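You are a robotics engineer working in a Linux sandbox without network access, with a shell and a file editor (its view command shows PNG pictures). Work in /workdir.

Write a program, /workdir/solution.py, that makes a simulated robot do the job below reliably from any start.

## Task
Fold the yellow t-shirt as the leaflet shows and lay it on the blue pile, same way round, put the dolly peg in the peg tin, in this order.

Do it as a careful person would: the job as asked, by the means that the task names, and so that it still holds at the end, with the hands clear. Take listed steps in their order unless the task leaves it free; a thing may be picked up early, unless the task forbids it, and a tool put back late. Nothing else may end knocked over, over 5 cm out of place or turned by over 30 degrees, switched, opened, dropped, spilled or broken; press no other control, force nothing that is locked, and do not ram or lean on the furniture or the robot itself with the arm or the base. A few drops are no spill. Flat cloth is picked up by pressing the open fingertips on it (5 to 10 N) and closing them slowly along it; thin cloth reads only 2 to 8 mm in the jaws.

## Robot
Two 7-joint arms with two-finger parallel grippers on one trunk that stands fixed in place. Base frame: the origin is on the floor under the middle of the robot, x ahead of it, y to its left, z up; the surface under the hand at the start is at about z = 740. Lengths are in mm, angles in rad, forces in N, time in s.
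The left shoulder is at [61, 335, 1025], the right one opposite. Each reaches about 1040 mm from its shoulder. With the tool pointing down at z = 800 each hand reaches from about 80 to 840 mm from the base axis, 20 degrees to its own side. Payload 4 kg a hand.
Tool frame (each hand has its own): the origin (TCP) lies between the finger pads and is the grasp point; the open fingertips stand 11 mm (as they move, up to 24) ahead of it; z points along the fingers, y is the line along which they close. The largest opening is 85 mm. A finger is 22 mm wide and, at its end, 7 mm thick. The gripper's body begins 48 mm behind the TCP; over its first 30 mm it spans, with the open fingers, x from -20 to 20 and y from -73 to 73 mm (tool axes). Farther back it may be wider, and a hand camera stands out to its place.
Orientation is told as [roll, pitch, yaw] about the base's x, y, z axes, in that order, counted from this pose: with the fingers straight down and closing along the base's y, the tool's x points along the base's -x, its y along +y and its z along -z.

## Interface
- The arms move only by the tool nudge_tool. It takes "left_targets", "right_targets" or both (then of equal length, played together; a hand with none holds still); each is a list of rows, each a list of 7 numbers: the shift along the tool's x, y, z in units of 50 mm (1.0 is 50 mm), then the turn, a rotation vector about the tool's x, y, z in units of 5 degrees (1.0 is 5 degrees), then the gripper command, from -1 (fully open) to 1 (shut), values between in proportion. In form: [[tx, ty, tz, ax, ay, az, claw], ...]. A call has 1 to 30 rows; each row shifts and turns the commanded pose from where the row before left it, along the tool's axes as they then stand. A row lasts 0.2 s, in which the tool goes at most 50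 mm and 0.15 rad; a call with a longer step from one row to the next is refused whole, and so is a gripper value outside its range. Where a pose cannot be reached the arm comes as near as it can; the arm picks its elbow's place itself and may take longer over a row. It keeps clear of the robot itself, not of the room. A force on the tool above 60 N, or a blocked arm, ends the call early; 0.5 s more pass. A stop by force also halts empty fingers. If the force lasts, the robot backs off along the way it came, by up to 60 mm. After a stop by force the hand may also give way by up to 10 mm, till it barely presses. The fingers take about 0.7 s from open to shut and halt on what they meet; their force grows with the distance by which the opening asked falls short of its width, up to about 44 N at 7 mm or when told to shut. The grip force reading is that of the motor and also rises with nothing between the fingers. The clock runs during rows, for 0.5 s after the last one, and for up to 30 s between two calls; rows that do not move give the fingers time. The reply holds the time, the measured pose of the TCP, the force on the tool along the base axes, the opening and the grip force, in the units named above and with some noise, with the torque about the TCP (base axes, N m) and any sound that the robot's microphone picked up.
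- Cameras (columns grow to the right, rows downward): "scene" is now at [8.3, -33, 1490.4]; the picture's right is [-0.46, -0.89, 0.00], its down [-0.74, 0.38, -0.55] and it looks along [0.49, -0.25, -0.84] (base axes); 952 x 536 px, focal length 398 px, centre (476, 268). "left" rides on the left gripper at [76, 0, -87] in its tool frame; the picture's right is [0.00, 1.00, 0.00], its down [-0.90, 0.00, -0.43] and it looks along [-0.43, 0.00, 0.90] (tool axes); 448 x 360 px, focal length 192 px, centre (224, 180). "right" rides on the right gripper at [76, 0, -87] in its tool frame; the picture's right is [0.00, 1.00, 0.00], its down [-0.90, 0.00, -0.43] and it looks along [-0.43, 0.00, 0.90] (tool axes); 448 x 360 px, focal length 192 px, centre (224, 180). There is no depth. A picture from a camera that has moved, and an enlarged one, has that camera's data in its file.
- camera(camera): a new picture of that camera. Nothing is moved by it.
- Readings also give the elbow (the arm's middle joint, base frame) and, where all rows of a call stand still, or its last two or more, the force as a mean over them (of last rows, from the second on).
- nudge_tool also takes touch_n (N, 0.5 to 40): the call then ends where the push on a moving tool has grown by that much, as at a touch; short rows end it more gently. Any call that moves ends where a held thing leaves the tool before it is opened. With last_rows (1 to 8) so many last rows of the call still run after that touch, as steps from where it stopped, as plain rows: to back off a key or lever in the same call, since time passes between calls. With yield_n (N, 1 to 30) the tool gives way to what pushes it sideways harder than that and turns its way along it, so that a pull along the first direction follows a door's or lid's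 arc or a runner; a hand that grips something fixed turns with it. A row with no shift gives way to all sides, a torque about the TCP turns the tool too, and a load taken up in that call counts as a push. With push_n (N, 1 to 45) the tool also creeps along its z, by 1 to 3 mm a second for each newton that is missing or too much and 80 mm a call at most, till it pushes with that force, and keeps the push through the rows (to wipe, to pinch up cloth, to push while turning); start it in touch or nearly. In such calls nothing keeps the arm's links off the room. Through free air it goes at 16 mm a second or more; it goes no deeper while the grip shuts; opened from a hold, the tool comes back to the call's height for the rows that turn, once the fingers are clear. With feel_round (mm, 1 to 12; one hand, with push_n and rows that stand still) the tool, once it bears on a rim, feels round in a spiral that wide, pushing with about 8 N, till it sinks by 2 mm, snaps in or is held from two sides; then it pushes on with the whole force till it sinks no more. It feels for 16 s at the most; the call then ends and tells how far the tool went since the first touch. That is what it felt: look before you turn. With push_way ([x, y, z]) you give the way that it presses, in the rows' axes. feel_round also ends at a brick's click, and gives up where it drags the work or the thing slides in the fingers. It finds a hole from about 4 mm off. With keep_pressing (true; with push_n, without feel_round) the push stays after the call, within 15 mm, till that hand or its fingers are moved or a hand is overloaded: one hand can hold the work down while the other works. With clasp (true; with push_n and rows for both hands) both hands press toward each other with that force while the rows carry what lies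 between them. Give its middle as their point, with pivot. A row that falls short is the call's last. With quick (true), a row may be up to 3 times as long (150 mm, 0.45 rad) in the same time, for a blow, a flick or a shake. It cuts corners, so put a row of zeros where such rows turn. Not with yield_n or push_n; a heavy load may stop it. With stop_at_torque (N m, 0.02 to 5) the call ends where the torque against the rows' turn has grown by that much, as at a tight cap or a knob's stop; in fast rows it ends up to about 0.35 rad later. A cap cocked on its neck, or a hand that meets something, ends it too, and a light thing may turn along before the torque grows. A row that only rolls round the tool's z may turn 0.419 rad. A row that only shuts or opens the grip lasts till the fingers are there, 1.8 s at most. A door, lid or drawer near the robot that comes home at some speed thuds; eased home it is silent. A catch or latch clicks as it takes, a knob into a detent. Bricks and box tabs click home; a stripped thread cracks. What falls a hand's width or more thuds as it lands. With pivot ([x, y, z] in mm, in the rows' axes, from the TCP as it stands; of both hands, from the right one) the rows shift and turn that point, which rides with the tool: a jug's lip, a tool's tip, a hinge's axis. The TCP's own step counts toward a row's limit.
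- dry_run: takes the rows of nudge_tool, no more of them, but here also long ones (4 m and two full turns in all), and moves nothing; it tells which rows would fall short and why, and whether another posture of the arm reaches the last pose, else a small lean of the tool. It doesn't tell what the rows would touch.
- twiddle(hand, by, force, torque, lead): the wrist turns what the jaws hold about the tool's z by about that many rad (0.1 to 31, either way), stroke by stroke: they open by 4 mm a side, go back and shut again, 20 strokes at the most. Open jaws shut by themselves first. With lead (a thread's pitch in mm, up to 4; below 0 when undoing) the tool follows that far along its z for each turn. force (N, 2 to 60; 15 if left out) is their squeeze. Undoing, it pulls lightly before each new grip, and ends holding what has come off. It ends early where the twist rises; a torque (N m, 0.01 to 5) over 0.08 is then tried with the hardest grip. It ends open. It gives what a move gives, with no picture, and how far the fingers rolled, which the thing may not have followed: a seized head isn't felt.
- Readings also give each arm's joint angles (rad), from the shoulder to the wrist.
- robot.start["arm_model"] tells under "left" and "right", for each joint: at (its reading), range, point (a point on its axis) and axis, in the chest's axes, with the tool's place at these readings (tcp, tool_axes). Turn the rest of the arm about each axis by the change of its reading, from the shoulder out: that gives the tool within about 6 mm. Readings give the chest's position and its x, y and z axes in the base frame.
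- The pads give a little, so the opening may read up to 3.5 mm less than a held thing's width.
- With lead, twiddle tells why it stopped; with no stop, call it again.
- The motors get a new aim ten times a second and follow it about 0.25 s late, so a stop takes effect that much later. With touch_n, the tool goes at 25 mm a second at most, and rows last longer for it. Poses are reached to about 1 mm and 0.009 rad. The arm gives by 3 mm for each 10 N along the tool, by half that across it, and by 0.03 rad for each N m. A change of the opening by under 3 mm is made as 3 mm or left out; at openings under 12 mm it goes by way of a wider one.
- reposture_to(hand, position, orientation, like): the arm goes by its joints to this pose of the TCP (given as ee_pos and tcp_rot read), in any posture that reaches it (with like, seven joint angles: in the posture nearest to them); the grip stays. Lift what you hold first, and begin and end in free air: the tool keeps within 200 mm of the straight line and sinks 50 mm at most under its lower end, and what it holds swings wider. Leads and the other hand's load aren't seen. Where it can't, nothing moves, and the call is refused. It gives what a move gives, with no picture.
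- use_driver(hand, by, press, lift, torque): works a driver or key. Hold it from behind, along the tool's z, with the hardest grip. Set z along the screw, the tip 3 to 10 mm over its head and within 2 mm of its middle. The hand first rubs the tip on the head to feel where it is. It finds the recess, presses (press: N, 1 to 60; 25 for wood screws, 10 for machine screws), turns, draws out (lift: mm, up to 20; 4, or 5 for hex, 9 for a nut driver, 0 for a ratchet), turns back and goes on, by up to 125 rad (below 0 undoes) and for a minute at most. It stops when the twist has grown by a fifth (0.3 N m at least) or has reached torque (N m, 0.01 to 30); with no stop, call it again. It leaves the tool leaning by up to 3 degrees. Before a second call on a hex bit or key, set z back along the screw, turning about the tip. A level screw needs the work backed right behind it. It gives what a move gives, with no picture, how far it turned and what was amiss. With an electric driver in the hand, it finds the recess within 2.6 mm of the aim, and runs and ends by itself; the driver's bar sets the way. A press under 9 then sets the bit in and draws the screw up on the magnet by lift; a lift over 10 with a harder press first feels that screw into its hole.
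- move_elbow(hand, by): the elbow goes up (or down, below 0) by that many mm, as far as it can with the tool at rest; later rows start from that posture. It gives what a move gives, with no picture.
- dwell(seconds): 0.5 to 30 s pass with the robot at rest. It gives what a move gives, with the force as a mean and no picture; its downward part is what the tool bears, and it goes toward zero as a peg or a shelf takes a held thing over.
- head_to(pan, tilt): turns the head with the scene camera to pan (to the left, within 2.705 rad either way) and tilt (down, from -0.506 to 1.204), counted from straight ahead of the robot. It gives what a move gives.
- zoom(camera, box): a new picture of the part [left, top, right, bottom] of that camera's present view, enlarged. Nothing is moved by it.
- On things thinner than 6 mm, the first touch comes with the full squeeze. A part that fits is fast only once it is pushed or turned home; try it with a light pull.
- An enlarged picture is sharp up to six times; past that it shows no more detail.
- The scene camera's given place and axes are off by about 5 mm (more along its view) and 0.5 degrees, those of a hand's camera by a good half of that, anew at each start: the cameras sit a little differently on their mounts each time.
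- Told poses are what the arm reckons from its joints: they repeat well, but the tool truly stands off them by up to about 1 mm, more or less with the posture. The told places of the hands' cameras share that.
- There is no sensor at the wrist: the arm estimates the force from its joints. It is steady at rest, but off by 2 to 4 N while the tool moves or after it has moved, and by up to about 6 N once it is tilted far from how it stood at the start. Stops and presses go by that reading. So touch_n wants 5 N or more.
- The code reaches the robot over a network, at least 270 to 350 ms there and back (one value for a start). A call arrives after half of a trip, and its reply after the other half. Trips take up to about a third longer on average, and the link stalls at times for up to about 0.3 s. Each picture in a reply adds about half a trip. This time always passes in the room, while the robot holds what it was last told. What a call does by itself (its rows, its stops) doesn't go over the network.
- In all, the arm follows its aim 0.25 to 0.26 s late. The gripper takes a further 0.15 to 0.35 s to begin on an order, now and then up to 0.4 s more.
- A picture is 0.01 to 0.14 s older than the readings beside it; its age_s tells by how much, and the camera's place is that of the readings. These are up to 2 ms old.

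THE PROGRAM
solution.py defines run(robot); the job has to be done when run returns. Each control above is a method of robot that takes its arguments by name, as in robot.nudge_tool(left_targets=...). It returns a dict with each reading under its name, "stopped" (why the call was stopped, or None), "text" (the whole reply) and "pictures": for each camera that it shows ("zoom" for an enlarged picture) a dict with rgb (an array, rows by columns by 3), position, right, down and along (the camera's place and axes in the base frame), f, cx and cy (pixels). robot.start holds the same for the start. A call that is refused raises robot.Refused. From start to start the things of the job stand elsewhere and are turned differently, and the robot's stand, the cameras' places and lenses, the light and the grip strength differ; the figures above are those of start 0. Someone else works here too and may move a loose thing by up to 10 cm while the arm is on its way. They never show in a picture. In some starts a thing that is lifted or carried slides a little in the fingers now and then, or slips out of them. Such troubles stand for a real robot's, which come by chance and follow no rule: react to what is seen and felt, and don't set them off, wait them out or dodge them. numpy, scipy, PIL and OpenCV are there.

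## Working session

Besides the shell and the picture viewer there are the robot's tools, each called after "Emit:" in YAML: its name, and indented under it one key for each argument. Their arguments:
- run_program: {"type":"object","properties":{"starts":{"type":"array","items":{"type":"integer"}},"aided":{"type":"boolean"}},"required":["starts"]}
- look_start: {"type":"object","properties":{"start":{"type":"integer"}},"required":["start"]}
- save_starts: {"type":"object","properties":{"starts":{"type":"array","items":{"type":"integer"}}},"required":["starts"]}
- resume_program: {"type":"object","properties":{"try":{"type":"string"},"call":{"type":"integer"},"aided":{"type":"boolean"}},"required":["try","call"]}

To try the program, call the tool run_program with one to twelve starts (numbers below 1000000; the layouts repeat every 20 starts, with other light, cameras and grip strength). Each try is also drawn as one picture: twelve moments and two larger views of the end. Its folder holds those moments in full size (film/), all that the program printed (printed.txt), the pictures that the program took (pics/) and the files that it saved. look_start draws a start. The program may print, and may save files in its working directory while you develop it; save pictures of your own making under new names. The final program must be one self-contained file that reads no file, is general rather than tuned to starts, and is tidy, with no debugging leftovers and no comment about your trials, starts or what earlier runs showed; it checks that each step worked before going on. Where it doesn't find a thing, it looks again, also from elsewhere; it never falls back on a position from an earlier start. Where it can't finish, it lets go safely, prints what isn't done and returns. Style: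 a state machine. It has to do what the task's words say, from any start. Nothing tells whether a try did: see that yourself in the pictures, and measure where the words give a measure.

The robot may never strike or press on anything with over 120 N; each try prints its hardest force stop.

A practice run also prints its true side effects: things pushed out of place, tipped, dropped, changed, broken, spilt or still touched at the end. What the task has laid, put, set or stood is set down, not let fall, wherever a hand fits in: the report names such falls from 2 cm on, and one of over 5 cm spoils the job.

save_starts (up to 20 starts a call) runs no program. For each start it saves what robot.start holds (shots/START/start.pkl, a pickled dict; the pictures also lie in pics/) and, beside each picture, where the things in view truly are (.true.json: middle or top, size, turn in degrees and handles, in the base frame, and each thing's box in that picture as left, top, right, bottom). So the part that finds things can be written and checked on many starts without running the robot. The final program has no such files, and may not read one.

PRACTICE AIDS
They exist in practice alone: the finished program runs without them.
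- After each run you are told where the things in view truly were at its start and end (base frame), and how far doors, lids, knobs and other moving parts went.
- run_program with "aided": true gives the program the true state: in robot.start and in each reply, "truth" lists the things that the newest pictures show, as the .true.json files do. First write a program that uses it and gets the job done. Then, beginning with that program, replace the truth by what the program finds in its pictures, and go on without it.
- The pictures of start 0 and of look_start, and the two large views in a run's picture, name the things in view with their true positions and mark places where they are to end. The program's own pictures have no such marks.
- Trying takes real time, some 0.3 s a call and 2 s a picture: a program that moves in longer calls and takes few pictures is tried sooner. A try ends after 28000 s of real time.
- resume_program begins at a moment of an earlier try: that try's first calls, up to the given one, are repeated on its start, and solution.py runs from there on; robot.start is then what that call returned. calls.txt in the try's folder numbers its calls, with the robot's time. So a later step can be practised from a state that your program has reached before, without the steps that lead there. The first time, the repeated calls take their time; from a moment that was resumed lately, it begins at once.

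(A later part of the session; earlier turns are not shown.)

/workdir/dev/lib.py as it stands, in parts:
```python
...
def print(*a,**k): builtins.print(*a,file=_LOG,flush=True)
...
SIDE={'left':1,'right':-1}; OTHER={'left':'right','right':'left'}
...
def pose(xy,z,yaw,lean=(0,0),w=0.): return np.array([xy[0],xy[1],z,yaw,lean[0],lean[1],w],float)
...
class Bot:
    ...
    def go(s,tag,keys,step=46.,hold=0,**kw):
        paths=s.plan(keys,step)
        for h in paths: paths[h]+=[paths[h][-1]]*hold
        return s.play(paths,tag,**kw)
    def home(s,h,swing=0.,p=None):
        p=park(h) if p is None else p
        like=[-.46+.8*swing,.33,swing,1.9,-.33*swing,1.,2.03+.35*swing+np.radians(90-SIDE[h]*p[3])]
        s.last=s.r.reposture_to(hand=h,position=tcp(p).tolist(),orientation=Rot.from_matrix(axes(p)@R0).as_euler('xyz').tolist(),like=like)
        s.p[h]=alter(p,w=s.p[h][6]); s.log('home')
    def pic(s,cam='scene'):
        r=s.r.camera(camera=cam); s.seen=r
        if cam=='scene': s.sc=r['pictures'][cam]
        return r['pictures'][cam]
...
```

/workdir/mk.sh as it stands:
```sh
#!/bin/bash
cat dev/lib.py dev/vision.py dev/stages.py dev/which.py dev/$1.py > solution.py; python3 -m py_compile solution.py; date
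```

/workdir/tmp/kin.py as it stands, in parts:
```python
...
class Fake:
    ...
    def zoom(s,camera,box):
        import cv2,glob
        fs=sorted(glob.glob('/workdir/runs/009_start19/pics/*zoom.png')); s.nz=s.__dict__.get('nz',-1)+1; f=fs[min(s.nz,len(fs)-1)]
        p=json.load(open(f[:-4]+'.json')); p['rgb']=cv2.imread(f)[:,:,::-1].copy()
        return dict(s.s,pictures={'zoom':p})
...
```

```bash
cd /workdir && cat dev/vision.py && cat dev/stages.py && cat dev/which.py && cat dev/e7.py
```

```text
from scipy.optimize import least_squares
from scipy.spatial import cKDTree
CLOTH=TABLE+3
class View:
    """A picture and its camera; fix is a small correction of the camera's place and turn."""
    def __init__(s,pic,cam,fix=None):
        s.pic,s.cam=pic,cam
        s.axes=np.array([pic['right'],pic['down'],pic['along']],float).T
        s.pos=np.array(pic['position'],float)
        if fix is not None:
            s.pos=s.pos+s.axes@fix[:3]; s.axes=s.axes@Rot.from_rotvec(fix[3:],degrees=True).as_matrix()
        s.centre=np.array([pic['cx'],pic['cy']])-.5
    def pixels(s,xy,z):
        xy=np.asarray(xy,float)
        q=(np.concatenate([xy,np.full(xy.shape[:-1]+(1,),z)],-1)-s.pos)@s.axes
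        return s.centre+s.pic['f']*q[...,:2]/np.maximum(q[...,2:],1.)
    def on_plane(s,uv,z):
        ray=np.c_[(uv-s.centre)/s.pic['f'],np.ones(len(uv))]@s.axes.T
        return s.pos[:2]+ray[:,:2]*(z-s.pos[2])/ray[:,2:]
    def top_down(s,z):
        uv=s.pixels(GRID,z).astype('f4')
        return cv2.remap(s.pic['rgb'],uv[...,0],uv[...,1],cv2.INTER_LINEAR).astype('f4')
ORIGIN=np.array([100.,-800.])
GRID=np.stack(np.mgrid[0:850,0:1550],-1)+ORIGIN
def blobs(mask):
    n,lab,st,_=cv2.connectedComponentsWithStats(mask.astype('u1'))
    return [lab==i for i in 1+np.argsort(-st[1:,4]) if st[i,4]>150]
def border(mask):
    c=max(cv2.findContours(mask.astype('u1'),cv2.RETR_EXTERNAL,cv2.CHAIN_APPROX_NONE)[0],key=len)
    return c[:,0,::-1]+ORIGIN
def normals(pts):
    t=np.roll(pts,-5,0)-np.roll(pts,5,0); t/=np.maximum(np.linalg.norm(t,axis=1,keepdims=True),1e-6)
    n=np.c_[t[:,1],-t[:,0]]
    return n if np.sum((pts-pts.mean(0))*n)>0 else -n
def yellow_outline(view,z=CLOTH):
    """Border of the yellow cloth on the plane z, and which of its points lie against bare table."""
    im=cv2.GaussianBlur(view.top_down(z),(0,0),1.); r,g,b=im.transpose(2,0,1)
    score=g-1.25*b
    core=blobs(cv2.erode(((score>.22*g+12)&(r>.9*g)&(r<1.4*g)).astype('u1'),np.ones((7,7))))
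    if not core: return None
    level=np.median(score[core[0]])
    red=(r>1.8*g)&(r>.6*np.median(r[core[0]]))
    m=cv2.morphologyEx(((score>.4*level)&(r>.85*g)&(r<1.5*g)).astype('u1'),cv2.MORPH_OPEN,np.ones((5,5)))
    m=max(blobs(m),key=lambda k:(k&core[0]).sum())
    pts=border(m); n=normals(pts)
    i,j=np.clip(pts+6*n-ORIGIN,0,[849,1549]).astype(int).T
    free=(r[i,j]>1.25*b[i,j])&(r[i,j]<1.6*g[i,j])&(g[i,j]>.2*np.median(g[core[0]]))
    return pts+.5*n,free
def calibrate(views):
    """views[0] is the scene view. Corrections of all cameras that make the outlines agree."""
    cams=['scene','left','right']; sigma=np.array([[5,5,8,.5,.5,.5]]+[[3,3,4,.3,.3,.3]]*2)
    seen=[]
    for v in views:
        o=yellow_outline(v)
        if o is not None: seen.append((v,v.pixels(o[0],CLOTH),o[1]))
    def plane(x,k,pick):
        v,uv,_=seen[k]; return View(v.pic,v.cam,x.reshape(3,6)[cams.index(v.cam)]).on_plane(uv[pick],CLOTH)
    x=np.zeros(18)
    for gate in(25,12,6,4):
        ref=plane(x,0,slice(None)); n=normals(ref); ok=np.flatnonzero(seen[0][2]); tree=cKDTree(ref[ok]); pairs=[]
        for k in range(1,len(seen)):
            p=plane(x,k,slice(None)); m=normals(p); d,j=tree.query(p); j=ok[j]
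            i=np.flatnonzero(seen[k][2]&(d<gate)&(np.sum(m*n[j],1)>.85))[::4]
            pairs.append((k,i,j[i]))
        def misfit(x):
            return np.concatenate([np.sum((plane(x,k,i)-plane(x,0,j))*n[j],1)/3 for k,i,j in pairs]+[x/sigma.ravel()*.7])
        x=least_squares(misfit,x,loss='soft_l1',x_scale=sigma.ravel()).x
    share=[round(len(i)*4/max(seen[k][2].sum(),1),2) for k,i,j in pairs]
    return dict(zip(cams,x.reshape(3,6))),share
class Shape:
    """An outline in a frame whose first axis points along `angle`."""
    def __init__(s,pts,angle):
        s.pts,s.angle=pts,angle; s.eu,s.ev=unit(angle),unit(angle+90)
        s.u,s.v=pts@s.eu,pts@s.ev
    def at(s,u,v): return u*s.eu+v*s.ev
    def profile(s,stations,sign,across):
        a,b=(s.u,s.v) if across else (s.v,s.u)
        return np.array([sign*np.max(sign*b[abs(a-t)<1.5],initial=-1e4) for t in stations])
    def line(s,t0,t1,sign,across):
        t=np.linspace(t0,t1,30); y=s.profile(t,sign,across)
        i,j=np.triu_indices(30,8); k=np.median((y[j]-y[i])/(t[j]-t[i]))
        return np.poly1d([k,np.median(y-k*t)])
    def side(s,u0,u1,sign): return s.line(u0,u1,sign,True)
    def end(s,v0,v1,sign): return s.line(v0,v1,sign,False)
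def body_frame(pts,angle):
    """angle points from the collar to the hem"""
    for _ in range(3):
        sh=Shape(pts,angle); top=np.percentile(sh.u,92)
        angle+=np.degrees(np.arctan(np.mean([sh.side(top-200,top-45,k)[1] for k in(1,-1)])))
    sh=Shape(pts,angle); top=np.percentile(sh.u,92)
    sh.edge={k:sh.side(top-200,top-30,k) for k in(1,-1)}
    sh.mid=np.mean([e(top-120) for e in sh.edge.values()]); sh.half=sh.edge[1](top-120)-sh.mid
    sh.hem=sh.end(sh.mid-.8*sh.half,sh.mid+.8*sh.half,1); sh.collar=sh.u.min()
    return sh
def blue_mask(view,z):
    r,g,b=cv2.GaussianBlur(view.top_down(z),(0,0),1.).transpose(2,0,1)
    return blobs(cv2.morphologyEx(((b>1.3*r+4)&(b>1.1*g)).astype('u1'),cv2.MORPH_OPEN,np.ones((7,7))))[0]
def edge_near(pts,p,span=18):
    q=pts[np.argmin(np.linalg.norm(pts-p,axis=1))]; near=pts[np.linalg.norm(pts-q,axis=1)<span]
    c=near.mean(0); n=np.linalg.svd(near-c)[2][1]
    if n@normals(pts)[np.argmin(np.linalg.norm(pts-q,axis=1))]<0: n=-n
    return q+n*((c-q)@n),ang(n)
def look(b,z=CLOTH):
    pic=b.zoom(b.x0-50,b.x0+480,b.yc-290,b.yc+290); tr(b.seen)
    return yellow_outline(View(pic,'scene',b.fix['scene']),z)[0]
def flip(b,V):
    st=b.r.start
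    hands=[View(st['pictures'][h],h) for h in SIDE]
    b.last=b.r.head_to(pan=-.08,tilt=1.06)
    for h in SIDE: b.home(h,V.get('sw0',0))
    scene=View(b.pic(),'scene')
    for final in(False,True):
        b.fix,share=calibrate([scene]+hands); v=View(scene.pic,'scene',b.fix['scene'])
        pts=yellow_outline(v)[0]; sh=body_frame(pts,180); a=sh.angle-180
        o=sh.at(sh.hem(sh.mid),sh.mid)
        print('hem',o,a,share,'true',np.mean(truth(st,'yellow t-shirt')[0]['own_corners'][:2],0))
        P={};N={}
        for h,s in SIDE.items():
            vv=sh.mid-s*V.get('gv',145); ln=sh.end(vv-40,vv+40,-1)
            N[h]=wrap(a+np.degrees(np.arctan(-ln[1])))
            P[h]=pinch_pose(h,sh.at(ln(vv),vv),N[h],s*110,inner=V.get('i0',(32,34))[0],w=V.get('i0',(32,34))[1])
        if not final:
            b.go('hover',{h:[alter(P[h],z=850)] for h in SIDE}); hands+=[View(b.pic(h),h) for h in SIDE]
    pl=border(blue_mask(v,TABLE+5))[:,1].max()
    b.yc=yc=max(0,pl+265); b.x0=x0=o[0]+np.interp(o[0],[190,350],[25,-5])
    print('yc',yc,'x0',x0,N); pickle.dump((b.fix,x0,yc),open('state.pkl','wb'))
    flip_move(b,V,P,N,o,a,x0,yc)
def flip_move(b,V,P,N,o,a,x0,yc):
    b.go('above',{h:[P[h]] for h in SIDE})
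    pinch(b,N,force=V.get('force',7),still=V.get('still',0))
    half=np.linalg.norm(b.p['left'][:2]-b.p['right'][:2])/2+V.get('spread',6)
    roll=V.get('roll',5)
    def K(pts,w=0): return {h:[pose((x,y+s*half),z,s*90,(-p,-s*r),w) for x,y,z,p,r in pts] for h,s in SIDE.items()}
    k=K([(x0+300,(yc+o[1])/2,1040,20,roll),(x0+350,yc,1175,45,roll),(x0+490,yc,1175,60,roll)])
    b.go('lift',{h:[alter(b.p[h],xy=b.p[h][:2]-25*unit(a),dz=60,w=0)]+k[h] for h in SIDE},step=42)
    b.pic()
    b.go('lay',K([(x0+445,yc,1125,55,roll),(x0+250,yc,935,35,roll),(x0+85,yc,775,20,roll/2),(x0+55,yc,750,20,0)]),step=30)
    b.go('release',{h:[alter(b.p[h],w=30),alter(b.p[h],w=30,xy=b.p[h][:2]-[20,0],dz=25),alter(b.p[h],w=30,z=860)] for h in SIDE})
    withdraw(b)
def withdraw(b,far=None):
    keys={h:[alter(b.p[h],xy=(min(b.p[h][0],520),b.p[h][1]+SIDE[h]*80),z=880)] for h in SIDE}
    if far: keys[far]=[park(far)]
    b.go('withdraw',keys)
    for h in sorted(SIDE,key=lambda h:h==far): b.home(h)
def arc(b,ends,lift,leans,yaws,n=16):
    keys={h:[] for h in ends}
    for h,e in ends.items():
        p=b.p[h]; d=np.linalg.norm(e[:2]-p[:2])/2
        for i in range(1,n+1):
            t=i/n; f=(1-np.cos(np.pi*t))/2
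            keys[h].append(pose(p[:2]+(e[:2]-p[:2])*f,p[2]+(e[2]-p[2])*t+lift*d*np.sin(np.pi*t),p[3]+yaws[h]*t,p[4:6]+(leans[h]-p[4:6])*t,0))
    return keys
def let_go(b,V,ways):
    keys={}
    for h,d in ways.items():
        p=alter(b.p[h],w=30); p=reachable(h,p)
        if V.get('sweep'):
            q=alter(p,lean=p[4:6]-d*(p[4:6]@d),dz=2)
            keys[h]=[p,q,alter(q,xy=q[:2]+d*20),alter(q,xy=q[:2]+d*40),alter(q,xy=q[:2]+d*50,dz=100)]
        else:
            p=alter(p,w=22,xy=p[:2]+d*4,dz=7)
            keys[h]=[p,alter(p,xy=p[:2]+25*d,dz=14),alter(p,xy=p[:2]+35*d,dz=100)]
    b.go('release',keys)
def side_fold(b,V,s,sh,mid):
    far='left' if s>0 else 'right'; near=OTHER[far]
    a=sh.angle; eu,ev=sh.eu,s*sh.ev
    F=V.get('F',105); inner,w=V.get('i1',(28,32))
    tip=sh.pts[np.argmax(sh.pts@ev)]; vt=tip@sh.ev
    vv=vt-s*V.get('back',30); A,nA=edge_near(sh.pts,sh.at(sh.profile([vv],-1,False)[0],vv))
    ub=sh.hem(mid+s*130)-24; B=sh.at(ub,sh.side(ub-70,ub,s)(ub))
    N={near:wrap(nA,a+s*90),far:a+s*90}
    P={near:pinch_pose(near,A,nA,-s*150,inner=inner,w=w,lean=V.get('nlean',25)),far:pinch_pose(far,B,N[far],0,inner=inner,w=w,lean=8)}
    print('A',A,nA,'B',B)
    b.go('hover',{far:[alter(P[far],z=830)],near:[alter(P[near],xy=P[near][:2]-ev*200,z=830)]})
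    b.go('above',{h:[alter(P[h],z=785),P[h]] for h in SIDE})
    pinch(b,N,force=V.get('force',7),still=V.get('still',0))
    ends={};ways={};leans={}
    for h in SIDE:
        p=b.p[h]; r=p[:2]@ev-s*mid-F
        ends[h]=np.r_[p[:2]-2*r*ev,TABLE+V.get('zend',12)+(4 if h==near and s>0 else 0)]
        n=unit(N[h]); ways[h]=n-2*(n@ev)*ev
        leans[h]=(p[4:6]-2*(p[4:6]@ev)*ev if h==far else 0)+ways[h]*V.get('endlean',40)
    b.go('fold',arc(b,ends,V.get('arc',.8),leans,{near:-2*(N[near]-N[far]),far:0}))
    let_go(b,V,ways)
    withdraw(b,far)
def hem_fold(b,V):
    pts=look(b,TABLE+6); sh=body_frame(pts,0); print('strip',sh.angle,sh.half*2,sh.hem(sh.mid)-sh.collar)
    inner,w=V.get('i2',(28,36)); g=sh.half-V.get('g',20)
    P={h:pinch_pose(h,sh.at(sh.hem(sh.mid+s*g),sh.mid+s*g),sh.angle,s*270,inner=inner,w=w,lean=V.get('hlean',4)) for h,s in SIDE.items()}
    b.go('above',{h:[alter(P[h],z=810,xy=P[h][:2]+SIDE[h]*30*sh.ev),alter(P[h],z=775),P[h]] for h in SIDE})
    pinch(b,{h:sh.angle for h in SIDE},force=V.get('force',7),still=V.get('still',0))
    ends={h:np.r_[b.p[h][:2]+sh.eu*(sh.collar+V.get('short',22)+inner-b.p[h][:2]@sh.eu),TABLE+26] for h in SIDE}
    for pitch in range(V.get('hend',35),-1,-5):
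        E={h:tipped(alter(b.p[h],xy=ends[h][:2],z=ends[h][2]),-sh.eu*pitch) for h in SIDE}
        if min(stretch(h,E[h]) for h in SIDE)>DMIN+5: break
    b.go('fold',arc(b,ends,.8,{h:E[h][4:6] for h in SIDE},{h:E[h][3]-b.p[h][3] for h in SIDE},n=22))
    let_go(b,{},{h:-sh.eu for h in SIDE})
    withdraw(b)
def box_frame(pts,angle):
    for _ in range(3):
        sh=Shape(pts,angle); u0,u1=np.percentile(sh.u,[8,92])
        angle+=np.degrees(np.arctan(np.mean([sh.side(u0+25,u1-25,k)[1] for k in(1,-1)])))
    sh=Shape(pts,angle); u0,u1=np.percentile(sh.u,[8,92])
    e=[sh.side(u0+25,u1-25,k)((u0+u1)/2) for k in(1,-1)]
    sh.mid=np.mean(e); sh.half=e[0]-sh.mid
    sh.far=sh.end(sh.mid-.7*sh.half,sh.mid+.7*sh.half,1); sh.near=sh.end(sh.mid-.7*sh.half,sh.mid+.7*sh.half,-1)
    return sh
def pile_truth(b):
    p=max(truth(b.first,'folded blue t-shirt'),key=lambda t:t['centre'][2]); return np.array(p['centre'][:2]),p['yaw']+90
def turn_over(b,V):
    sh=box_frame(look(b,TABLE+14),0); L=sh.far(sh.mid)-sh.near(sh.mid); print('pack',sh.angle,sh.half*2,L)
    c,pa=pile_truth(b); pu,pv=unit(pa),unit(pa+90); top=TABLE+42
    inner,w=V.get('i3',(40,50))
    offs={'right':0} if V.get('one') else {h:s*(sh.half-V.get('g3',28)) for h,s in SIDE.items()}
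    hang=L+V.get('hang',12)
    def K(h,u,z,pitch,w=0): return tipped(pose(c+pu*u+pv*offs[h],z,SIDE[h]*90+pa,pv*roll[h],w),pu*pitch)
    end=-114+V.get('uend',14); land=end+hang+V.get('drag',15)
    roll={}
    for h in offs:
        cand=sorted(range(-55,56,5),key=abs) if V.get('one') else range(SIDE[h]*20,SIDE[h]*61,SIDE[h]*5)
        for roll[h] in cand:
            if stretch(h,K(h,end,top+12,-V.get('pend',10)))>275 and stretch(h,K(h,land,top+hang,-20))<712: break
    print('roll',roll)
    P={}
    for h in offs:
        v=sh.mid+offs[h]; P[h]=pose(sh.at(sh.far(v)-inner+w/2,v),TABLE+8+11*np.sin(np.radians(abs(roll[h]))),SIDE[h]*90+sh.angle,sh.ev*roll[h],w)
    b.go('above',{h:[alter(P[h],z=820,xy=P[h][:2]+SIDE[h]*30*sh.ev*(len(offs)-1)),alter(P[h],z=790),P[h]] for h in offs})
    pinch(b,{h:sh.angle for h in offs},force=V.get('f3',9),still=V.get('still',0))
    up=top+hang+25
    b.go('lift',{h:[alter(b.p[h],xy=b.p[h][:2]-sh.eu*40,z=850),alter(b.p[h],xy=b.p[h][:2]-sh.eu*40,z=up)] for h in offs},step=35)
    b.pic()
    b.go('carry',{h:[K(h,land+10,up,-10)] for h in offs},step=35,hold=4)
    b.pic()
    ks=[(land,top+hang-10,-20),(end+V.get('drag',15)+35,top+40,-V.get('pend',10)),(end+10,top+16,-V.get('pend',10)),(end,top+12,-V.get('pend',10))]
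    b.go('lay',{h:[K(h,*k) for k in ks] for h in offs},step=20)
    b.pic()
    b.go('release',{h:[alter(b.p[h],w=40),alter(b.p[h],w=40,dz=45),alter(b.p[h],w=40,dz=100),pose((420,SIDE[h]*(400 if h=='left' else 20)),900,SIDE[h]*90,w=30)] if h=='left' or len(offs)==1 else [alter(b.p[h],w=40),alter(b.p[h],w=40,dz=45),alter(b.p[h],w=40,dz=100)] for h in offs})
    b.go('away',{'right':[pose((480,-720),900,-90,(0,-10),w=30)]})
    b.last=b.r.head_to(pan=-.6,tilt=1.0); b.pic()
    b.zoom(c[0]-160,c[0]+160,c[1]-150,c[1]+150); tr(b.seen); print('PILE',c,pa)
def which(robot):
    key=tuple(robot.start['left_ee_pos'][:2])
    L={0:(531.1,113.4),1:(486.5,242.2),2:(514.7,173.2),3:(433.0,153.6),4:(451.7,83.8),5:(457.5,45.8),6:(554.2,293.8),7:(492.3,230.4),8:(465.8,280.9),9:(509.9,187.6),10:(523.5,346.0),11:(509.1,188.6),12:(491.5,233.4),13:(470.1,272.6),14:(375.3,25.2),15:(548.2,304.2),16:(512.1,181.5),17:(423.5,178.8),18:(505.1,199.8),19:(497.9,219.0)}
    return min(L,key=lambda k:np.hypot(L[k][0]-key[0],L[k][1]-key[1]))
def run(robot):
    b=Bot(robot); k=which(robot)
    V={19:dict(one=1),
       18:dict(i0=(30,30),i1=(30,30),i3=(40,50)),
       15:dict(i0=(38,40),i1=(24,30),sweep=1,zend=9,i3=(50,60)),
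       3:dict(i0=(38,30),i1=(36,28),one=1,i3=(55,65),i2=(36,30)),
       7:dict(i0=(34,36),i1=(32,36),force=10,i3=(32,42)),
       10:dict(i0=(32,34),still=.05,i1=(28,32),i3=(40,50)),
       8:dict(i0=(36,26),i1=(32,24),i2=(32,24),i3=(48,40)),
       12:dict(i0=(30,40),i1=(30,40),sweep=1,zend=9,one=1,i3=(48,40)),
       1:dict(i0=(34,36),roll=10,gv=160,i1=(32,34),back=45,i3=(40,50),short=12),
       9:dict(i0=(34,36),gv=130,i1=(32,34),force=5,one=1,i3=(70,80),short=12),
       16:dict(i0=(34,36),spread=12,i1=(32,34),endlean=25,i3=(40,50),hang=25),
       17:dict(i0=(34,36),spread=0,i1=(32,34),arc=.6,i3=(40,50),hang=25,drag=30)}[k]
    print(k,V)
    try:
        flip(b,V)
        sh=body_frame(look(b),0); print('flat',sh.angle,sh.mid,sh.half*2,sh.hem(sh.mid)-sh.collar)
        side_fold(b,V,-1,sh,sh.mid); half=sh.half
        sh=body_frame(look(b),0); mid=sh.edge[1](sh.u.max()-150)-half; print('half',sh.angle,mid,sh.edge[-1](sh.u.max()-30)-mid,sh.side(sh.collar+50,sh.collar+150,-1)(sh.collar+100)-mid)
        side_fold(b,V,1,sh,mid)
        hem_fold(b,V)
        turn_over(b,V)
    except Exception as e:
        import traceback; print(traceback.format_exc())
```

```bash
cd /workdir && cat tmp/kin.py tmp/sweep.py dev/m1.py tmp/pegv.py tmp/top.py tmp/fin.py tmp/w.py; ls shots/0 shots/0/pics; cat shots/0/pics/*scene.true.json | head -c 3000; ls runs | tail -30
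```

```text
# kinematic stand-in for the robot (development only)
import pickle,json,sys,runpy,numpy as np,os,copy
from scipy.spatial.transform import Rotation as Rot
R0=np.diag([-1.,1.,-1.]); CH=np.array([0,0,1025.])
def rod(a,t):
    K=np.array([[0,-a[2],a[1]],[a[2],0,-a[0]],[-a[1],a[0],0]]); return np.eye(3)+np.sin(t)*K+(1-np.cos(t))*K@K
def rv(R):
    v=np.array([R[2,1]-R[1,2],R[0,2]-R[2,0],R[1,0]-R[0,1]])/2; s=np.linalg.norm(v)
    return v if s<1e-9 else v/s*np.arctan2(s,(np.trace(R)-1)/2)
class Arm:
    def __init__(s,m):
        s.at=np.array(m['at']); s.lim=np.array(m['range']); s.P=np.array(m['point'])+CH; s.A=np.array(m['axis']); s.A/=np.linalg.norm(s.A,axis=1)[:,None]
        s.t=np.array(m['tcp'])+CH; u,_,v=np.linalg.svd(np.array(m['tool_axes']).T); s.R=u@v; s.q=s.at.copy()
    def fk(s,q):
        R=np.eye(3); t=np.zeros(3); P=[];A=[]
        for i in range(7):
            P.append(R@s.P[i]+t); A.append(R@s.A[i]); r=rod(s.A[i],q[i]-s.at[i]); t=t+R@(s.P[i]-r@s.P[i]); R=R@r
        return R@s.t+t,R@s.R,np.array(P),np.array(A)
    def jac(s,q):
        t,R,P,A=s.fk(q); return t,R,np.vstack([np.cross(A,t-P).T/1000,A.T])
    def step(s,q,t1,R1,like=None,it=6):
        for _ in range(it):
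            t,R,J=s.jac(q); e=np.r_[(t1-t)/1000,rv(R1@R.T)]
            if like is None and np.abs(e).max()<2e-4: break
            Jp=J.T@np.linalg.inv(J@J.T+1e-4*np.eye(6)); d=Jp@e
            if like is not None: d=d+.5*(np.eye(7)-np.linalg.pinv(J)@J)@(like-q)
            q=np.clip(q+d*min(1,.25/max(np.abs(d).max(),1e-9)),s.lim[:,0],s.lim[:,1])
        t,R,_,_=s.fk(q); return q,np.linalg.norm(t-t1)+300*np.linalg.norm(rv(R1@R.T))
    def caps(s):
        t,R,P,A=s.fk(s.q); z=R[:,2]; cam=t+R@[70,0,-95]
        return [(P[0],P[1],55),(P[1],P[3],50),(P[3],P[5],46),(P[5],t-130*z,46),(t-70*z+R[:,1]*45,t-70*z-R[:,1]*45,22),(t-130*z,t+20*z,18),(cam-R[:,1]*25,cam+R[:,1]*25,18)]
def segd(a,b,c,d):
    p=a+(b-a)*np.linspace(0,1,14)[:,None]; u=d-c; k=np.clip((p-c)@u/(u@u),0,1); return np.linalg.norm(p-c-k[:,None]*u,axis=1).min()
class Fake:
    class Refused(Exception): pass
    def __init__(s,k):
        s.start=pickle.load(open(f'/workdir/shots/{k}/start.pkl','rb'))
        s.start['truth']=json.load(open(f'/workdir/shots/{k}/pics/000_scene.true.json'))['things']
        s.s=copy.deepcopy(s.start); s.s['text']=''; s.arm={h:Arm(s.start['arm_model'][h]) for h in('left','right')}; s.reset()
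    def reset(s): s.gaps={}; s.tag=''; s.gap=(999,); s.low=999; s.j6={'left':9,'right':9}; s.j2=9; s.j7=0; s.j4=0
    def update(s):
        s.s=dict(s.s)
        for h,a in s.arm.items():
            t,R,P,A=a.fk(a.q); s.s[h+'_ee_pos']=list(t); s.s[h+'_tcp_rot']=list(Rot.from_matrix(R@R0).as_euler('xyz')); s.s[h+'_joint angles']=list(a.q); s.s[h+'_elbow']=list(P[3])
        return s.s
    def watch(s):
        L,Rr=s.arm['left'].caps(),s.arm['right'].caps()
        g=min((round(segd(a[0],a[1],b[0],b[1])-a[2]-b[2]),i,j) for i,a in enumerate(L) for j,b in enumerate(Rr)); s.gap=min(s.gap,g+(s.tag,)); s.gaps[s.tag]=min(s.gaps.get(s.tag,(999,)),g)
        if s.tag=='home': s.low=min(s.low,*[a.fk(a.q)[0][2] for a in s.arm.values()])
        for h,a in s.arm.items(): s.j6[h]=min(s.j6[h],a.q[5]); s.j2=min(s.j2,a.q[1]); s.j7=max(s.j7,abs(a.q[6]),abs(a.q[0]),abs(a.q[2]),abs(a.q[4])); s.j4=max(s.j4,a.q[3])
        return g
    def nudge_tool(s,left_targets=None,right_targets=None,**kw):
        T={h:r for h,r in(('left',left_targets),('right',right_targets)) if r}; cur={h:s.arm[h].fk(s.arm[h].q)[:2] for h in T}; s.s=dict(s.s,text='')
        n=len(left_targets or right_targets); assert n<=30
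        for i in range(n):
            for h in T:
                r=np.array(T[h][i]); p,R=cur[h]
                if not(np.linalg.norm(r[:3])<=1.0001 and (np.linalg.norm(r[3:6])*np.radians(5)<=.15 or np.abs(r[:5]).max()<1e-6)): raise s.Refused('step %s'%r)
                cur[h]=p+R@r[:3]*50,R@Rot.from_rotvec(r[3:6]*5,degrees=True).as_matrix()
                s.arm[h].q,e=s.arm[h].step(s.arm[h].q,*cur[h],it=10); s.s[h+'_width']=max(4,(1-r[6])*42.5)
                if e>6: s.s['text']='%s short %.0f row %d q %s'%(h,e,i,np.round(s.arm[h].q,1)); return s.update()
            s.watch()
        s.s['time']+=n*.2+.9
        return s.update()
    def reposture_to(s,hand,position,orientation,like):
        a=s.arm[hand]; q,e=a.step(np.array(like,float),np.array(position),Rot.from_euler('xyz',orientation).as_matrix()@R0,np.array(like,float),60)
        if e>3: raise s.Refused('reposture')
        q0=a.q; s.tag='home'
        for f in np.linspace(0,1,10): a.q=q0+(q-q0)*f; s.watch()
        s.s['time']+=4; s.s['text']=''; return s.update()
    def zoom(s,camera,box):
        import cv2,glob
        fs=sorted(glob.glob('/workdir/runs/009_start19/pics/*zoom.png')); s.nz=s.__dict__.get('nz',-1)+1; f=fs[min(s.nz,len(fs)-1)]
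        p=json.load(open(f[:-4]+'.json')); p['rgb']=cv2.imread(f)[:,:,::-1].copy()
        return dict(s.s,pictures={'zoom':p})
    def __getattr__(s,n): return lambda **k:s.s
if __name__=='__main__':
    os.chdir('/workdir/tmp')
    for k in sys.argv[1:]:
        if os.path.exists('log.txt'): os.remove('log.txt')
        f=Fake(int(k)); runpy.run_path('/workdir/solution.py')['run'](f); t=open('log.txt').read(); print(k,round(f.s['time']),f.gap,t[t.find('Traceback'):][-500:] if 'Traceback' in t else 'ok')
import sys,os,runpy,numpy as np
sys.path.insert(0,'/workdir/tmp'); os.environ['OMP_NUM_THREADS']='1'
from kin import Fake
from multiprocessing import Pool
os.chdir('/workdir/tmp')
def one(a):
    V,name=a; g=runpy.run_path('/workdir/solution.py'); f=g['mime']; f.__globals__['print']=lambda *a,**k:None; f.__globals__['Bot'].log=lambda *a:None
    o=f(Fake(19),V,[name]); R=list(o.values()); k=min(o,key=lambda k:o[k]['gap'])
    errs=[(k[0],r['err'][14:120]) for k,r in o.items() if r['err']]
    G=' '.join('%s=%d(%d,%d)@%d'%(t,*min(r['gaps'].get(t,(999,0,0))+(k[0],) for k,r in o.items())) for t in R[0]['gaps'] if min(r['gaps'].get(t,(999,))[0] for r in R)<70)
    return '%s %s: %s low %d j6 %.2f/%.2f j2 %.2f jmax %.2f j4 %.2f errs %d %s'%(name,V,G,min(r['low'] for r in R),min(r['j6']['left'] for r in R),min(r['j6']['right'] for r in R),min(r['j2'] for r in R),max(r['j7'] for r in R),max(r['j4'] for r in R),len(errs),errs[:2])
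def sweep(jobs):
    with Pool(os.cpu_count()) as p:
        for s in p.map(one,jobs,1): print(s.replace("'",''))
if __name__=='__main__': sweep(eval(sys.argv[1]))
LAY={0: (310, -58, 457.0, -426.0, 7.0), 1: (241, 39, 383.0, -426.0, 1.0), 2: (204, -6, 368.0, -362.0, -9.0), 3: (347, -26, 459.0, -515.0, 4.0), 4: (220, -45, 360.0, -410.0, -13.0), 5: (302, -112, 406.0, -457.0, -14.0), 6: (238, 38, 339.0, -274.0, -3.0), 7: (299, 36, 388.0, -339.0, -3.0), 8: (208, 76, 378.0, -365.0, -2.0), 9: (252, 58, 403.0, -415.0, -10.0), 10: (312, 120, 438.0, -332.0, 1.0), 11: (326, -62, 473.0, -412.0, 12.0), 12: (204, -4, 334.0, -346.0, 2.0), 13: (210, 43, 366.0, -313.0, 15.0), 14: (319, -92, 439.0, -575.0, 2.0), 15: (235, 60, 367.0, -334.0, 21.0), 16: (227, -38, 366.0, -467.0, -11.0), 17: (188, 74, 352.0, -393.0, -4.0), 18: (266, -8, 380.0, -356.0, 0.0), 19: (252, 36, 388.0, -406.0, 2.0)}
def dense(P):
    P=np.array(P,float); return np.concatenate([np.linspace(a,c,int(np.linalg.norm(a-c))+1,endpoint=False) for a,c in zip(P,np.roll(P,-1,0))])
def mime(robot,V,names,lays=range(20)):
    global look,pile_truth
    b=Bot(robot); MIME.append(1); out={}
    play=b.play
    def tagged(paths,tag='',**kw): robot.tag=tag; return play(paths,tag,**kw)
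    b.play=tagged
    b.pic=lambda *a:None; b.zoom=lambda *a:None; b.seen={}
    H=[(0,163),(258,163),(247,203),(340,255),(406,140),(440,55),(432,0)]
    for lay in lays:
        ox,oy,px,py,pa=LAY[lay]; x0=ox+np.interp(ox,[190,350],[25,-5]); yc=max(0,py+5+95*np.cos(np.radians(pa))+115*abs(np.sin(np.radians(pa)))+265)
        pile_truth=lambda b:(np.array([px,py]),pa)
        shirt=Shape(dense([(x0+446-u,yc+v) for u,v in H+[(u,-v) for u,v in H[-2::-1]]]),0); shirt=body_frame(shirt.pts,0)
        def strip(L): return lambda b,z:dense([(x0+5,yc-92),(x0+L,yc-92),(x0+L,yc+92),(x0+5,yc+92)])
        for name in names:
            print('STAGE',lay,name); err=''
            sw=V.get({'flip':'sw00','r':'sw1','l':'sw2','hem':'sw3'}.get(name,'sw4'),{'left':0,'right':0})
            for h in SIDE: b.home(h,sw[h])
            robot.reset()
            try:
                if name=='flip':
                    o=np.array([ox,oy]); N={h:23*s for h,s in SIDE.items()}; P={h:pinch_pose(h,o+[408,145*s],N[h],s*110,32,34) for h,s in SIDE.items()}
                    b.go('hover',{h:[alter(P[h],z=850)] for h in SIDE}); flip_move(b,V,P,N,o,0,x0,yc)
                elif name in'rl': side_fold(b,V,{'r':-1,'l':1}[name],shirt,shirt.mid)
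                elif name=='hem': look=strip(446); hem_fold(b,V)
                else: look=strip(225); turn_over(b,dict(V,one=name=='one'))
            except Exception as e: err=repr(e)+b.last['text']
            out[lay,name]=dict(low=robot.low,gaps=robot.gaps,gap=robot.gap,j6=robot.j6,j2=robot.j2,j7=robot.j7,j4=robot.j4,err=err)
    return out
import sys,glob,pickle,json,runpy,os,numpy as np,cv2
os.chdir('/workdir/tmp'); g=runpy.run_path('/workdir/solution.py'); View=g['View']; O=g['ORIGIN']; A=[];B=[]
for k in (1,3,7,8,9,10,12,15,16,17,18,19):
    f=sorted(glob.glob(f'/workdir/runs/011_start{k}/pics/*scene.png'))[1]; p=json.load(open(f[:-4]+'.json')); p['rgb']=cv2.imread(f)[:,:,::-1].copy()
    T=json.load(open(f'/workdir/shots/{k}/pics/000_scene.true.json'))['things']; c=(np.array([t for t in T if 'dolly' in t['name']][0]['centre'][:2])-O).astype(int)
    im=View(p,'scene').top_down(748); cut=lambda a:a[c[0]+75:c[0]-75:-1,c[1]+75:c[1]-75:-1]
    s=cv2.GaussianBlur(im,(0,0),1.5); w=np.clip(s[...,0]-s[...,2],0,255).astype('u1'); bg=cv2.medianBlur(w,61).astype('f4')
    A.append(cut(im)[...,::-1].astype('u1')); B.append(np.repeat(np.clip(cut(w/np.maximum(bg,8)-1)*200+60,0,255)[...,None],3,2).astype('u1'))
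cv2.imwrite('a.png',np.vstack([np.hstack(A),np.hstack(B)]))
print([t for t in T if 'peg' in t['name']])
# usage: top.py run cols scale starts...   rectified zooms, one row per start
import sys,cv2,numpy as np,json,glob
sys.path.insert(0,'/workdir/tmp')
def load(f):
    p=json.load(open(f[:-4]+'.json')); p['rgb']=cv2.imread(f); return p
from rect import rect
if __name__=='__main__':
    run,cols,s=sys.argv[1],int(sys.argv[2]),float(sys.argv[3]); ims=[]
    sel=None
    args=sys.argv[4:]
    if args and args[0].startswith('i='): sel=[int(x) for x in args[0][2:].split(',')]; args=args[1:]
    ds=[f'runs/{run}_start{k}' for k in args] or sorted(glob.glob(f'runs/{run}_start*'))
    for d in ds:
        fs=sorted(glob.glob(d+'/pics/*zoom.png'))
        if sel: fs=[fs[i] for i in sel if -len(fs)<=i<len(fs)]
        for f in fs:
            p=load(f); full=rect(p,745.,100.,900.,-800.,500.,4.)
            hsv=cv2.cvtColor(full,cv2.COLOR_BGR2HSV); m=(hsv[...,0]>18)&(hsv[...,0]<35)&(hsv[...,1]>130)&(hsv[...,2]>110)
            m=cv2.morphologyEx(m.astype('u1'),cv2.MORPH_OPEN,np.ones((5,5)))
            i,j=np.nonzero(m)
            if len(i)==0: continue
            cx,cy=900-4*(i.min()+i.max())/2,500-4*(j.min()+j.max())/2
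            hw=max(130,(j.max()-j.min())*2+20); hh=250 if i.max()-i.min()>80 else 150
            hw=270 if hw>200 else 190 if hw>135 else 135
            im=rect(p,745.,cx-hh,cx+hh,cy-hw,cy+hw,s)
            cv2.putText(im,d.split('start')[1]+' '+f.split('/')[-1][:3],(3,14),0,.5,(255,255,255),1); ims.append(im)
    rows=[];cur=[]
    for im in ims:
        if sum(x.shape[1] for x in cur)+im.shape[1]>cols: rows.append(cur);cur=[]
        cur.append(im)
    rows.append(cur)
    rows=[np.hstack([np.pad(x,((0,max(y.shape[0] for y in r)-x.shape[0]+2),(0,2),(0,0))) for x in r]) for r in rows]
    W=max(r.shape[1] for r in rows)
    cv2.imwrite('tmp/a.png',np.vstack([np.pad(r,((0,0),(0,W-r.shape[1]),(0,0))) for r in rows]))
import sys,glob,re,numpy as np
for d in sorted(glob.glob(f'runs/{sys.argv[1]}_start*')):
    t=open(d+'/log.txt').read(); m=re.findall(r'TRUTH (.*)\nPILE \[(.*)\] (.*)',t)
    g=lambda k:' '.join('%.0f'%float(x) for x in (re.findall('^'+k+' (.*)',t,re.M) or [''])[-1].split()[:4])
    s='%2s flat %s | strip %s | pack %s'%(d.split('start')[1],g('flat'),g('strip'),g('pack'))
    if m:
        T=eval(m[-1][0]); c=np.array(m[-1][1].split(),float); a=np.radians(float(m[-1][2])); R=np.array([[np.cos(a),-np.sin(a)],[np.sin(a),np.cos(a)]])
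        C=(np.array(T['corners'])[:,:2]-c)@R; C=C[np.argsort(np.arctan2(C[:,1],C[:,0]))]; n=(np.array(T['neck'][:2])-c)@R
        s+=' | '+' '.join('%d,%d'%tuple(x) for x in C)+' neck %d,%d top %d'%(*n,T['top_z'])
    print(s)
import sys,glob,re
for d in sorted(glob.glob(f'runs/{sys.argv[1]}_start*')):
    L=open(d+'/log.txt').read().split('\n'); out=[]
    for i,l in enumerate(L):
        t=l.split(' ')[0]
        if t in sys.argv[2:] and ' t=' in l:
            out.append(t[0]+':'+'/'.join(re.search(r' w([\d.]+) g',L[i+k]).group(1) for k in(1,2)))
    print(d.split('start')[1],*out)
shots/0:
pics
start.pkl

shots/0/pics:
000_left.json
000_left.png
000_left.true.json
000_right.json
000_right.png
000_right.true.json
000_scene.json
000_scene.png
000_scene.true.json
{"time_s": 0.0, "things": [{"name": "yellow t-shirt", "centre": [542.0, -52.0, 742.0], "corners": [[315.0, -225.0, 742.0], [664.0, -301.0, 743.0], [650.0, 204.0, 743.0], [306.0, 108.0, 742.0]], "top_z": 748.0, "own_corners": [[306.0, 108.0, 742.0], [315.0, -225.0, 742.0], [664.0, -301.0, 743.0], [650.0, 204.0, 743.0]], "lies_open": 1.0, "neck": [745.0, -46.0, 742.0], "box": [249, 199, 493, 402]}, {"name": "dolly peg", "centre": [459.0, 180.0, 748.0], "size": [92.0, 16.0, 16.0], "yaw": -19.0, "tilt": 0, "foot_top_z": [740.0, 756.0], "box": [270, 325, 286, 372]}, {"name": "peg tin", "top": [665.0, -450.0, 744.0], "size": [134.0, 69.0], "yaw": -90.0}, {"name": "folded blue t-shirt", "centre": [457.0, -426.0, 771.0], "size": [189.0, 229.0, 21.0], "yaw": -83.0, "tilt": 0, "foot_top_z": [761.0, 782.0], "box": [489, 193, 599, 281]}, {"name": "folded blue t-shirt", "centre": [457.0, -419.0, 750.0], "size": [189.0, 229.0, 21.0], "yaw": -86.0, "tilt": 0, "foot_top_z": [738.0, 762.0], "box": [488, 227, 597, 289]}, {"name":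 "peg tin", "centre": [665.0, -450.0, 757.0], "size": [140.0, 75.0, 35.0], "yaw": -90.0, "tilt": 0, "foot_top_z": [740.0, 775.0], "box": [478, 156, 536, 197]}]}008_start8
008_start9
009_start1
009_start10
009_start12
009_start15
009_start16
009_start17
009_start18
009_start19
009_start3
009_start7
009_start8
009_start9
010_start10
010_start11
010_start14
010_start3
011_start1
011_start10
011_start12
011_start15
011_start16
011_start17
011_start18
011_start19
011_start3
011_start7
011_start8
011_start9
```

View /workdir/start0/pics/000_scene.png

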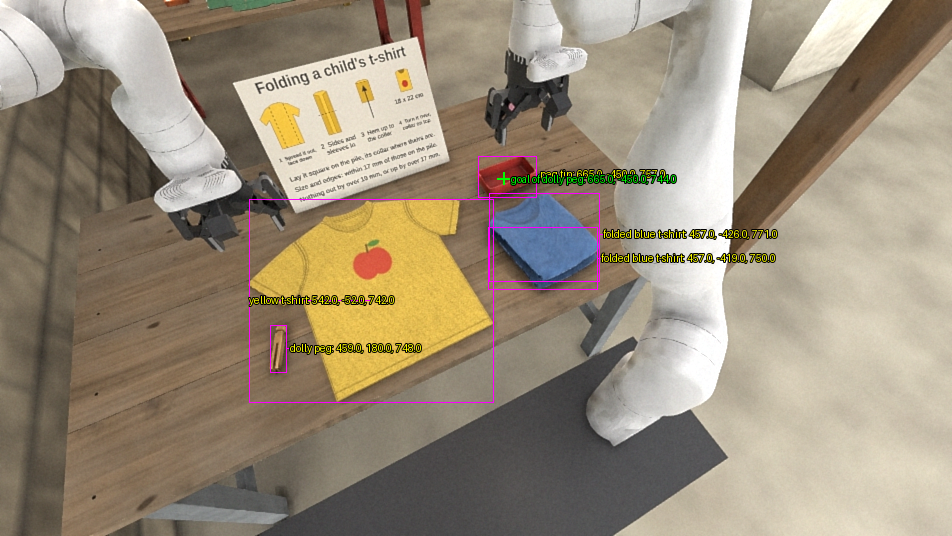

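```bash
cd /workdir && python3 tmp/fin.py 011; cat > dev/p1.py <<'EOF'
def run(robot):
    b=Bot(robot); st=robot.start; T=[]
    def note(tag): T.append((tag,b.seen['pictures'],b.seen['truth']))
    try:
        b.last=b.r.head_to(pan=-.08,tilt=1.06)
        for h in SIDE: b.home(h)
        b.pic(); note('scene'); tt=b.seen['truth']+st['truth']
        g=lambda n:[t for t in tt if t['name']==n and 'centre' in t]
        peg=g('dolly peg')[0]; tin=g('peg tin')[0]; pile=max(g('folded blue t-shirt'),key=lambda t:t['centre'][2])
        b.zoom(200,600,100,600); note('zpeg')
        b.zoom(180,760,-700,-130); note('zpile')
        b.pic('left'); note('parkleft')
        yaw=peg['yaw']+180*np.round((90-peg['yaw'])/180)
        c=np.array(pile['centre'][:2])
        b.go('hover',{'left':[pose(peg['centre'],830,yaw,w=60)],'right':[pose(c+[0,-55],950,-90,(0,-12),w=85)]})
        b.pic('left'); note('peg'); b.pic('right'); note('pile')
        c=np.array(tin['centre'][:2])
        b.go('hover',{'left':[pose(peg['centre'],790,yaw,w=60)],'right':[pose(c,850,-90,w=16)]})
        b.pic('left'); note('peg2'); b.pic('right'); note('tin')
    except Exception as e:
        import traceback; print(traceback.format_exc())
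    pickle.dump(T,open('data.pkl','wb'))
EOF
./mk.sh p1
```

```text
 1 flat 0 8 324 424 | strip  | pack 
10 flat 3 -4 324 433 | strip 3 179 443 | pack 4 188 221 | -122,-85 80,-110 83,89 -125,75 neck 93,-12 top 813
12 flat -1 26 329 439 | strip -2 163 444 | pack -2 168 217 | -108,-79 99,-114 126,69 -62,67 neck 119,-30 top 828
15 flat 3 6 317 425 | strip 9 184 432 | pack 7 188 217 | -113,-90 91,-74 68,99 -120,96 neck 77,33 top 824
16 flat -4 51 312 422 | strip -2 195 424 | pack -6 197 211 | -107,-95 88,-93 83,110 -115,92 neck 99,-7 top 812
17 flat 1 -6 321 433 | strip -0 187 431 | pack -1 192 214 | -122,-84 82,-77 71,112 -117,97 neck 91,14 top 819
18 flat -1 15 327 436 | strip -1 180 441 | pack -2 185 217 | -130,-87 77,-106 82,85 -123,81 neck 86,-8 top 814
19 flat -0 14 318 434 | strip -2 182 433 | pack -1 190 214 | -104,-83 68,-102 76,76 -103,86 neck 78,-18 top 836
 3 flat 0 -6 327 433 | strip 0 179 442 | pack 2 188 222 | -114,-99 80,-67 34,90 -140,83 neck 45,9 top 824
 7 flat -2 47 315 423 | strip -2 184 425 | pack -1 190 214 | -104,-86 103,-82 96,98 -109,89 neck 103,8 top 819
 8 flat 1 -14 328 432 | strip 3 206 443 | pack -2 202 216 | -126,-96 88,-63 81,114 -116,101 neck 92,17 top 821
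 9 flat 0 4 309 427 | strip -4 190 439 | pack 1 210 224 | -135,-43 -20,-97 119,14 -37,107 neck 42,-20 top 841
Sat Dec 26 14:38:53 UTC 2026
```

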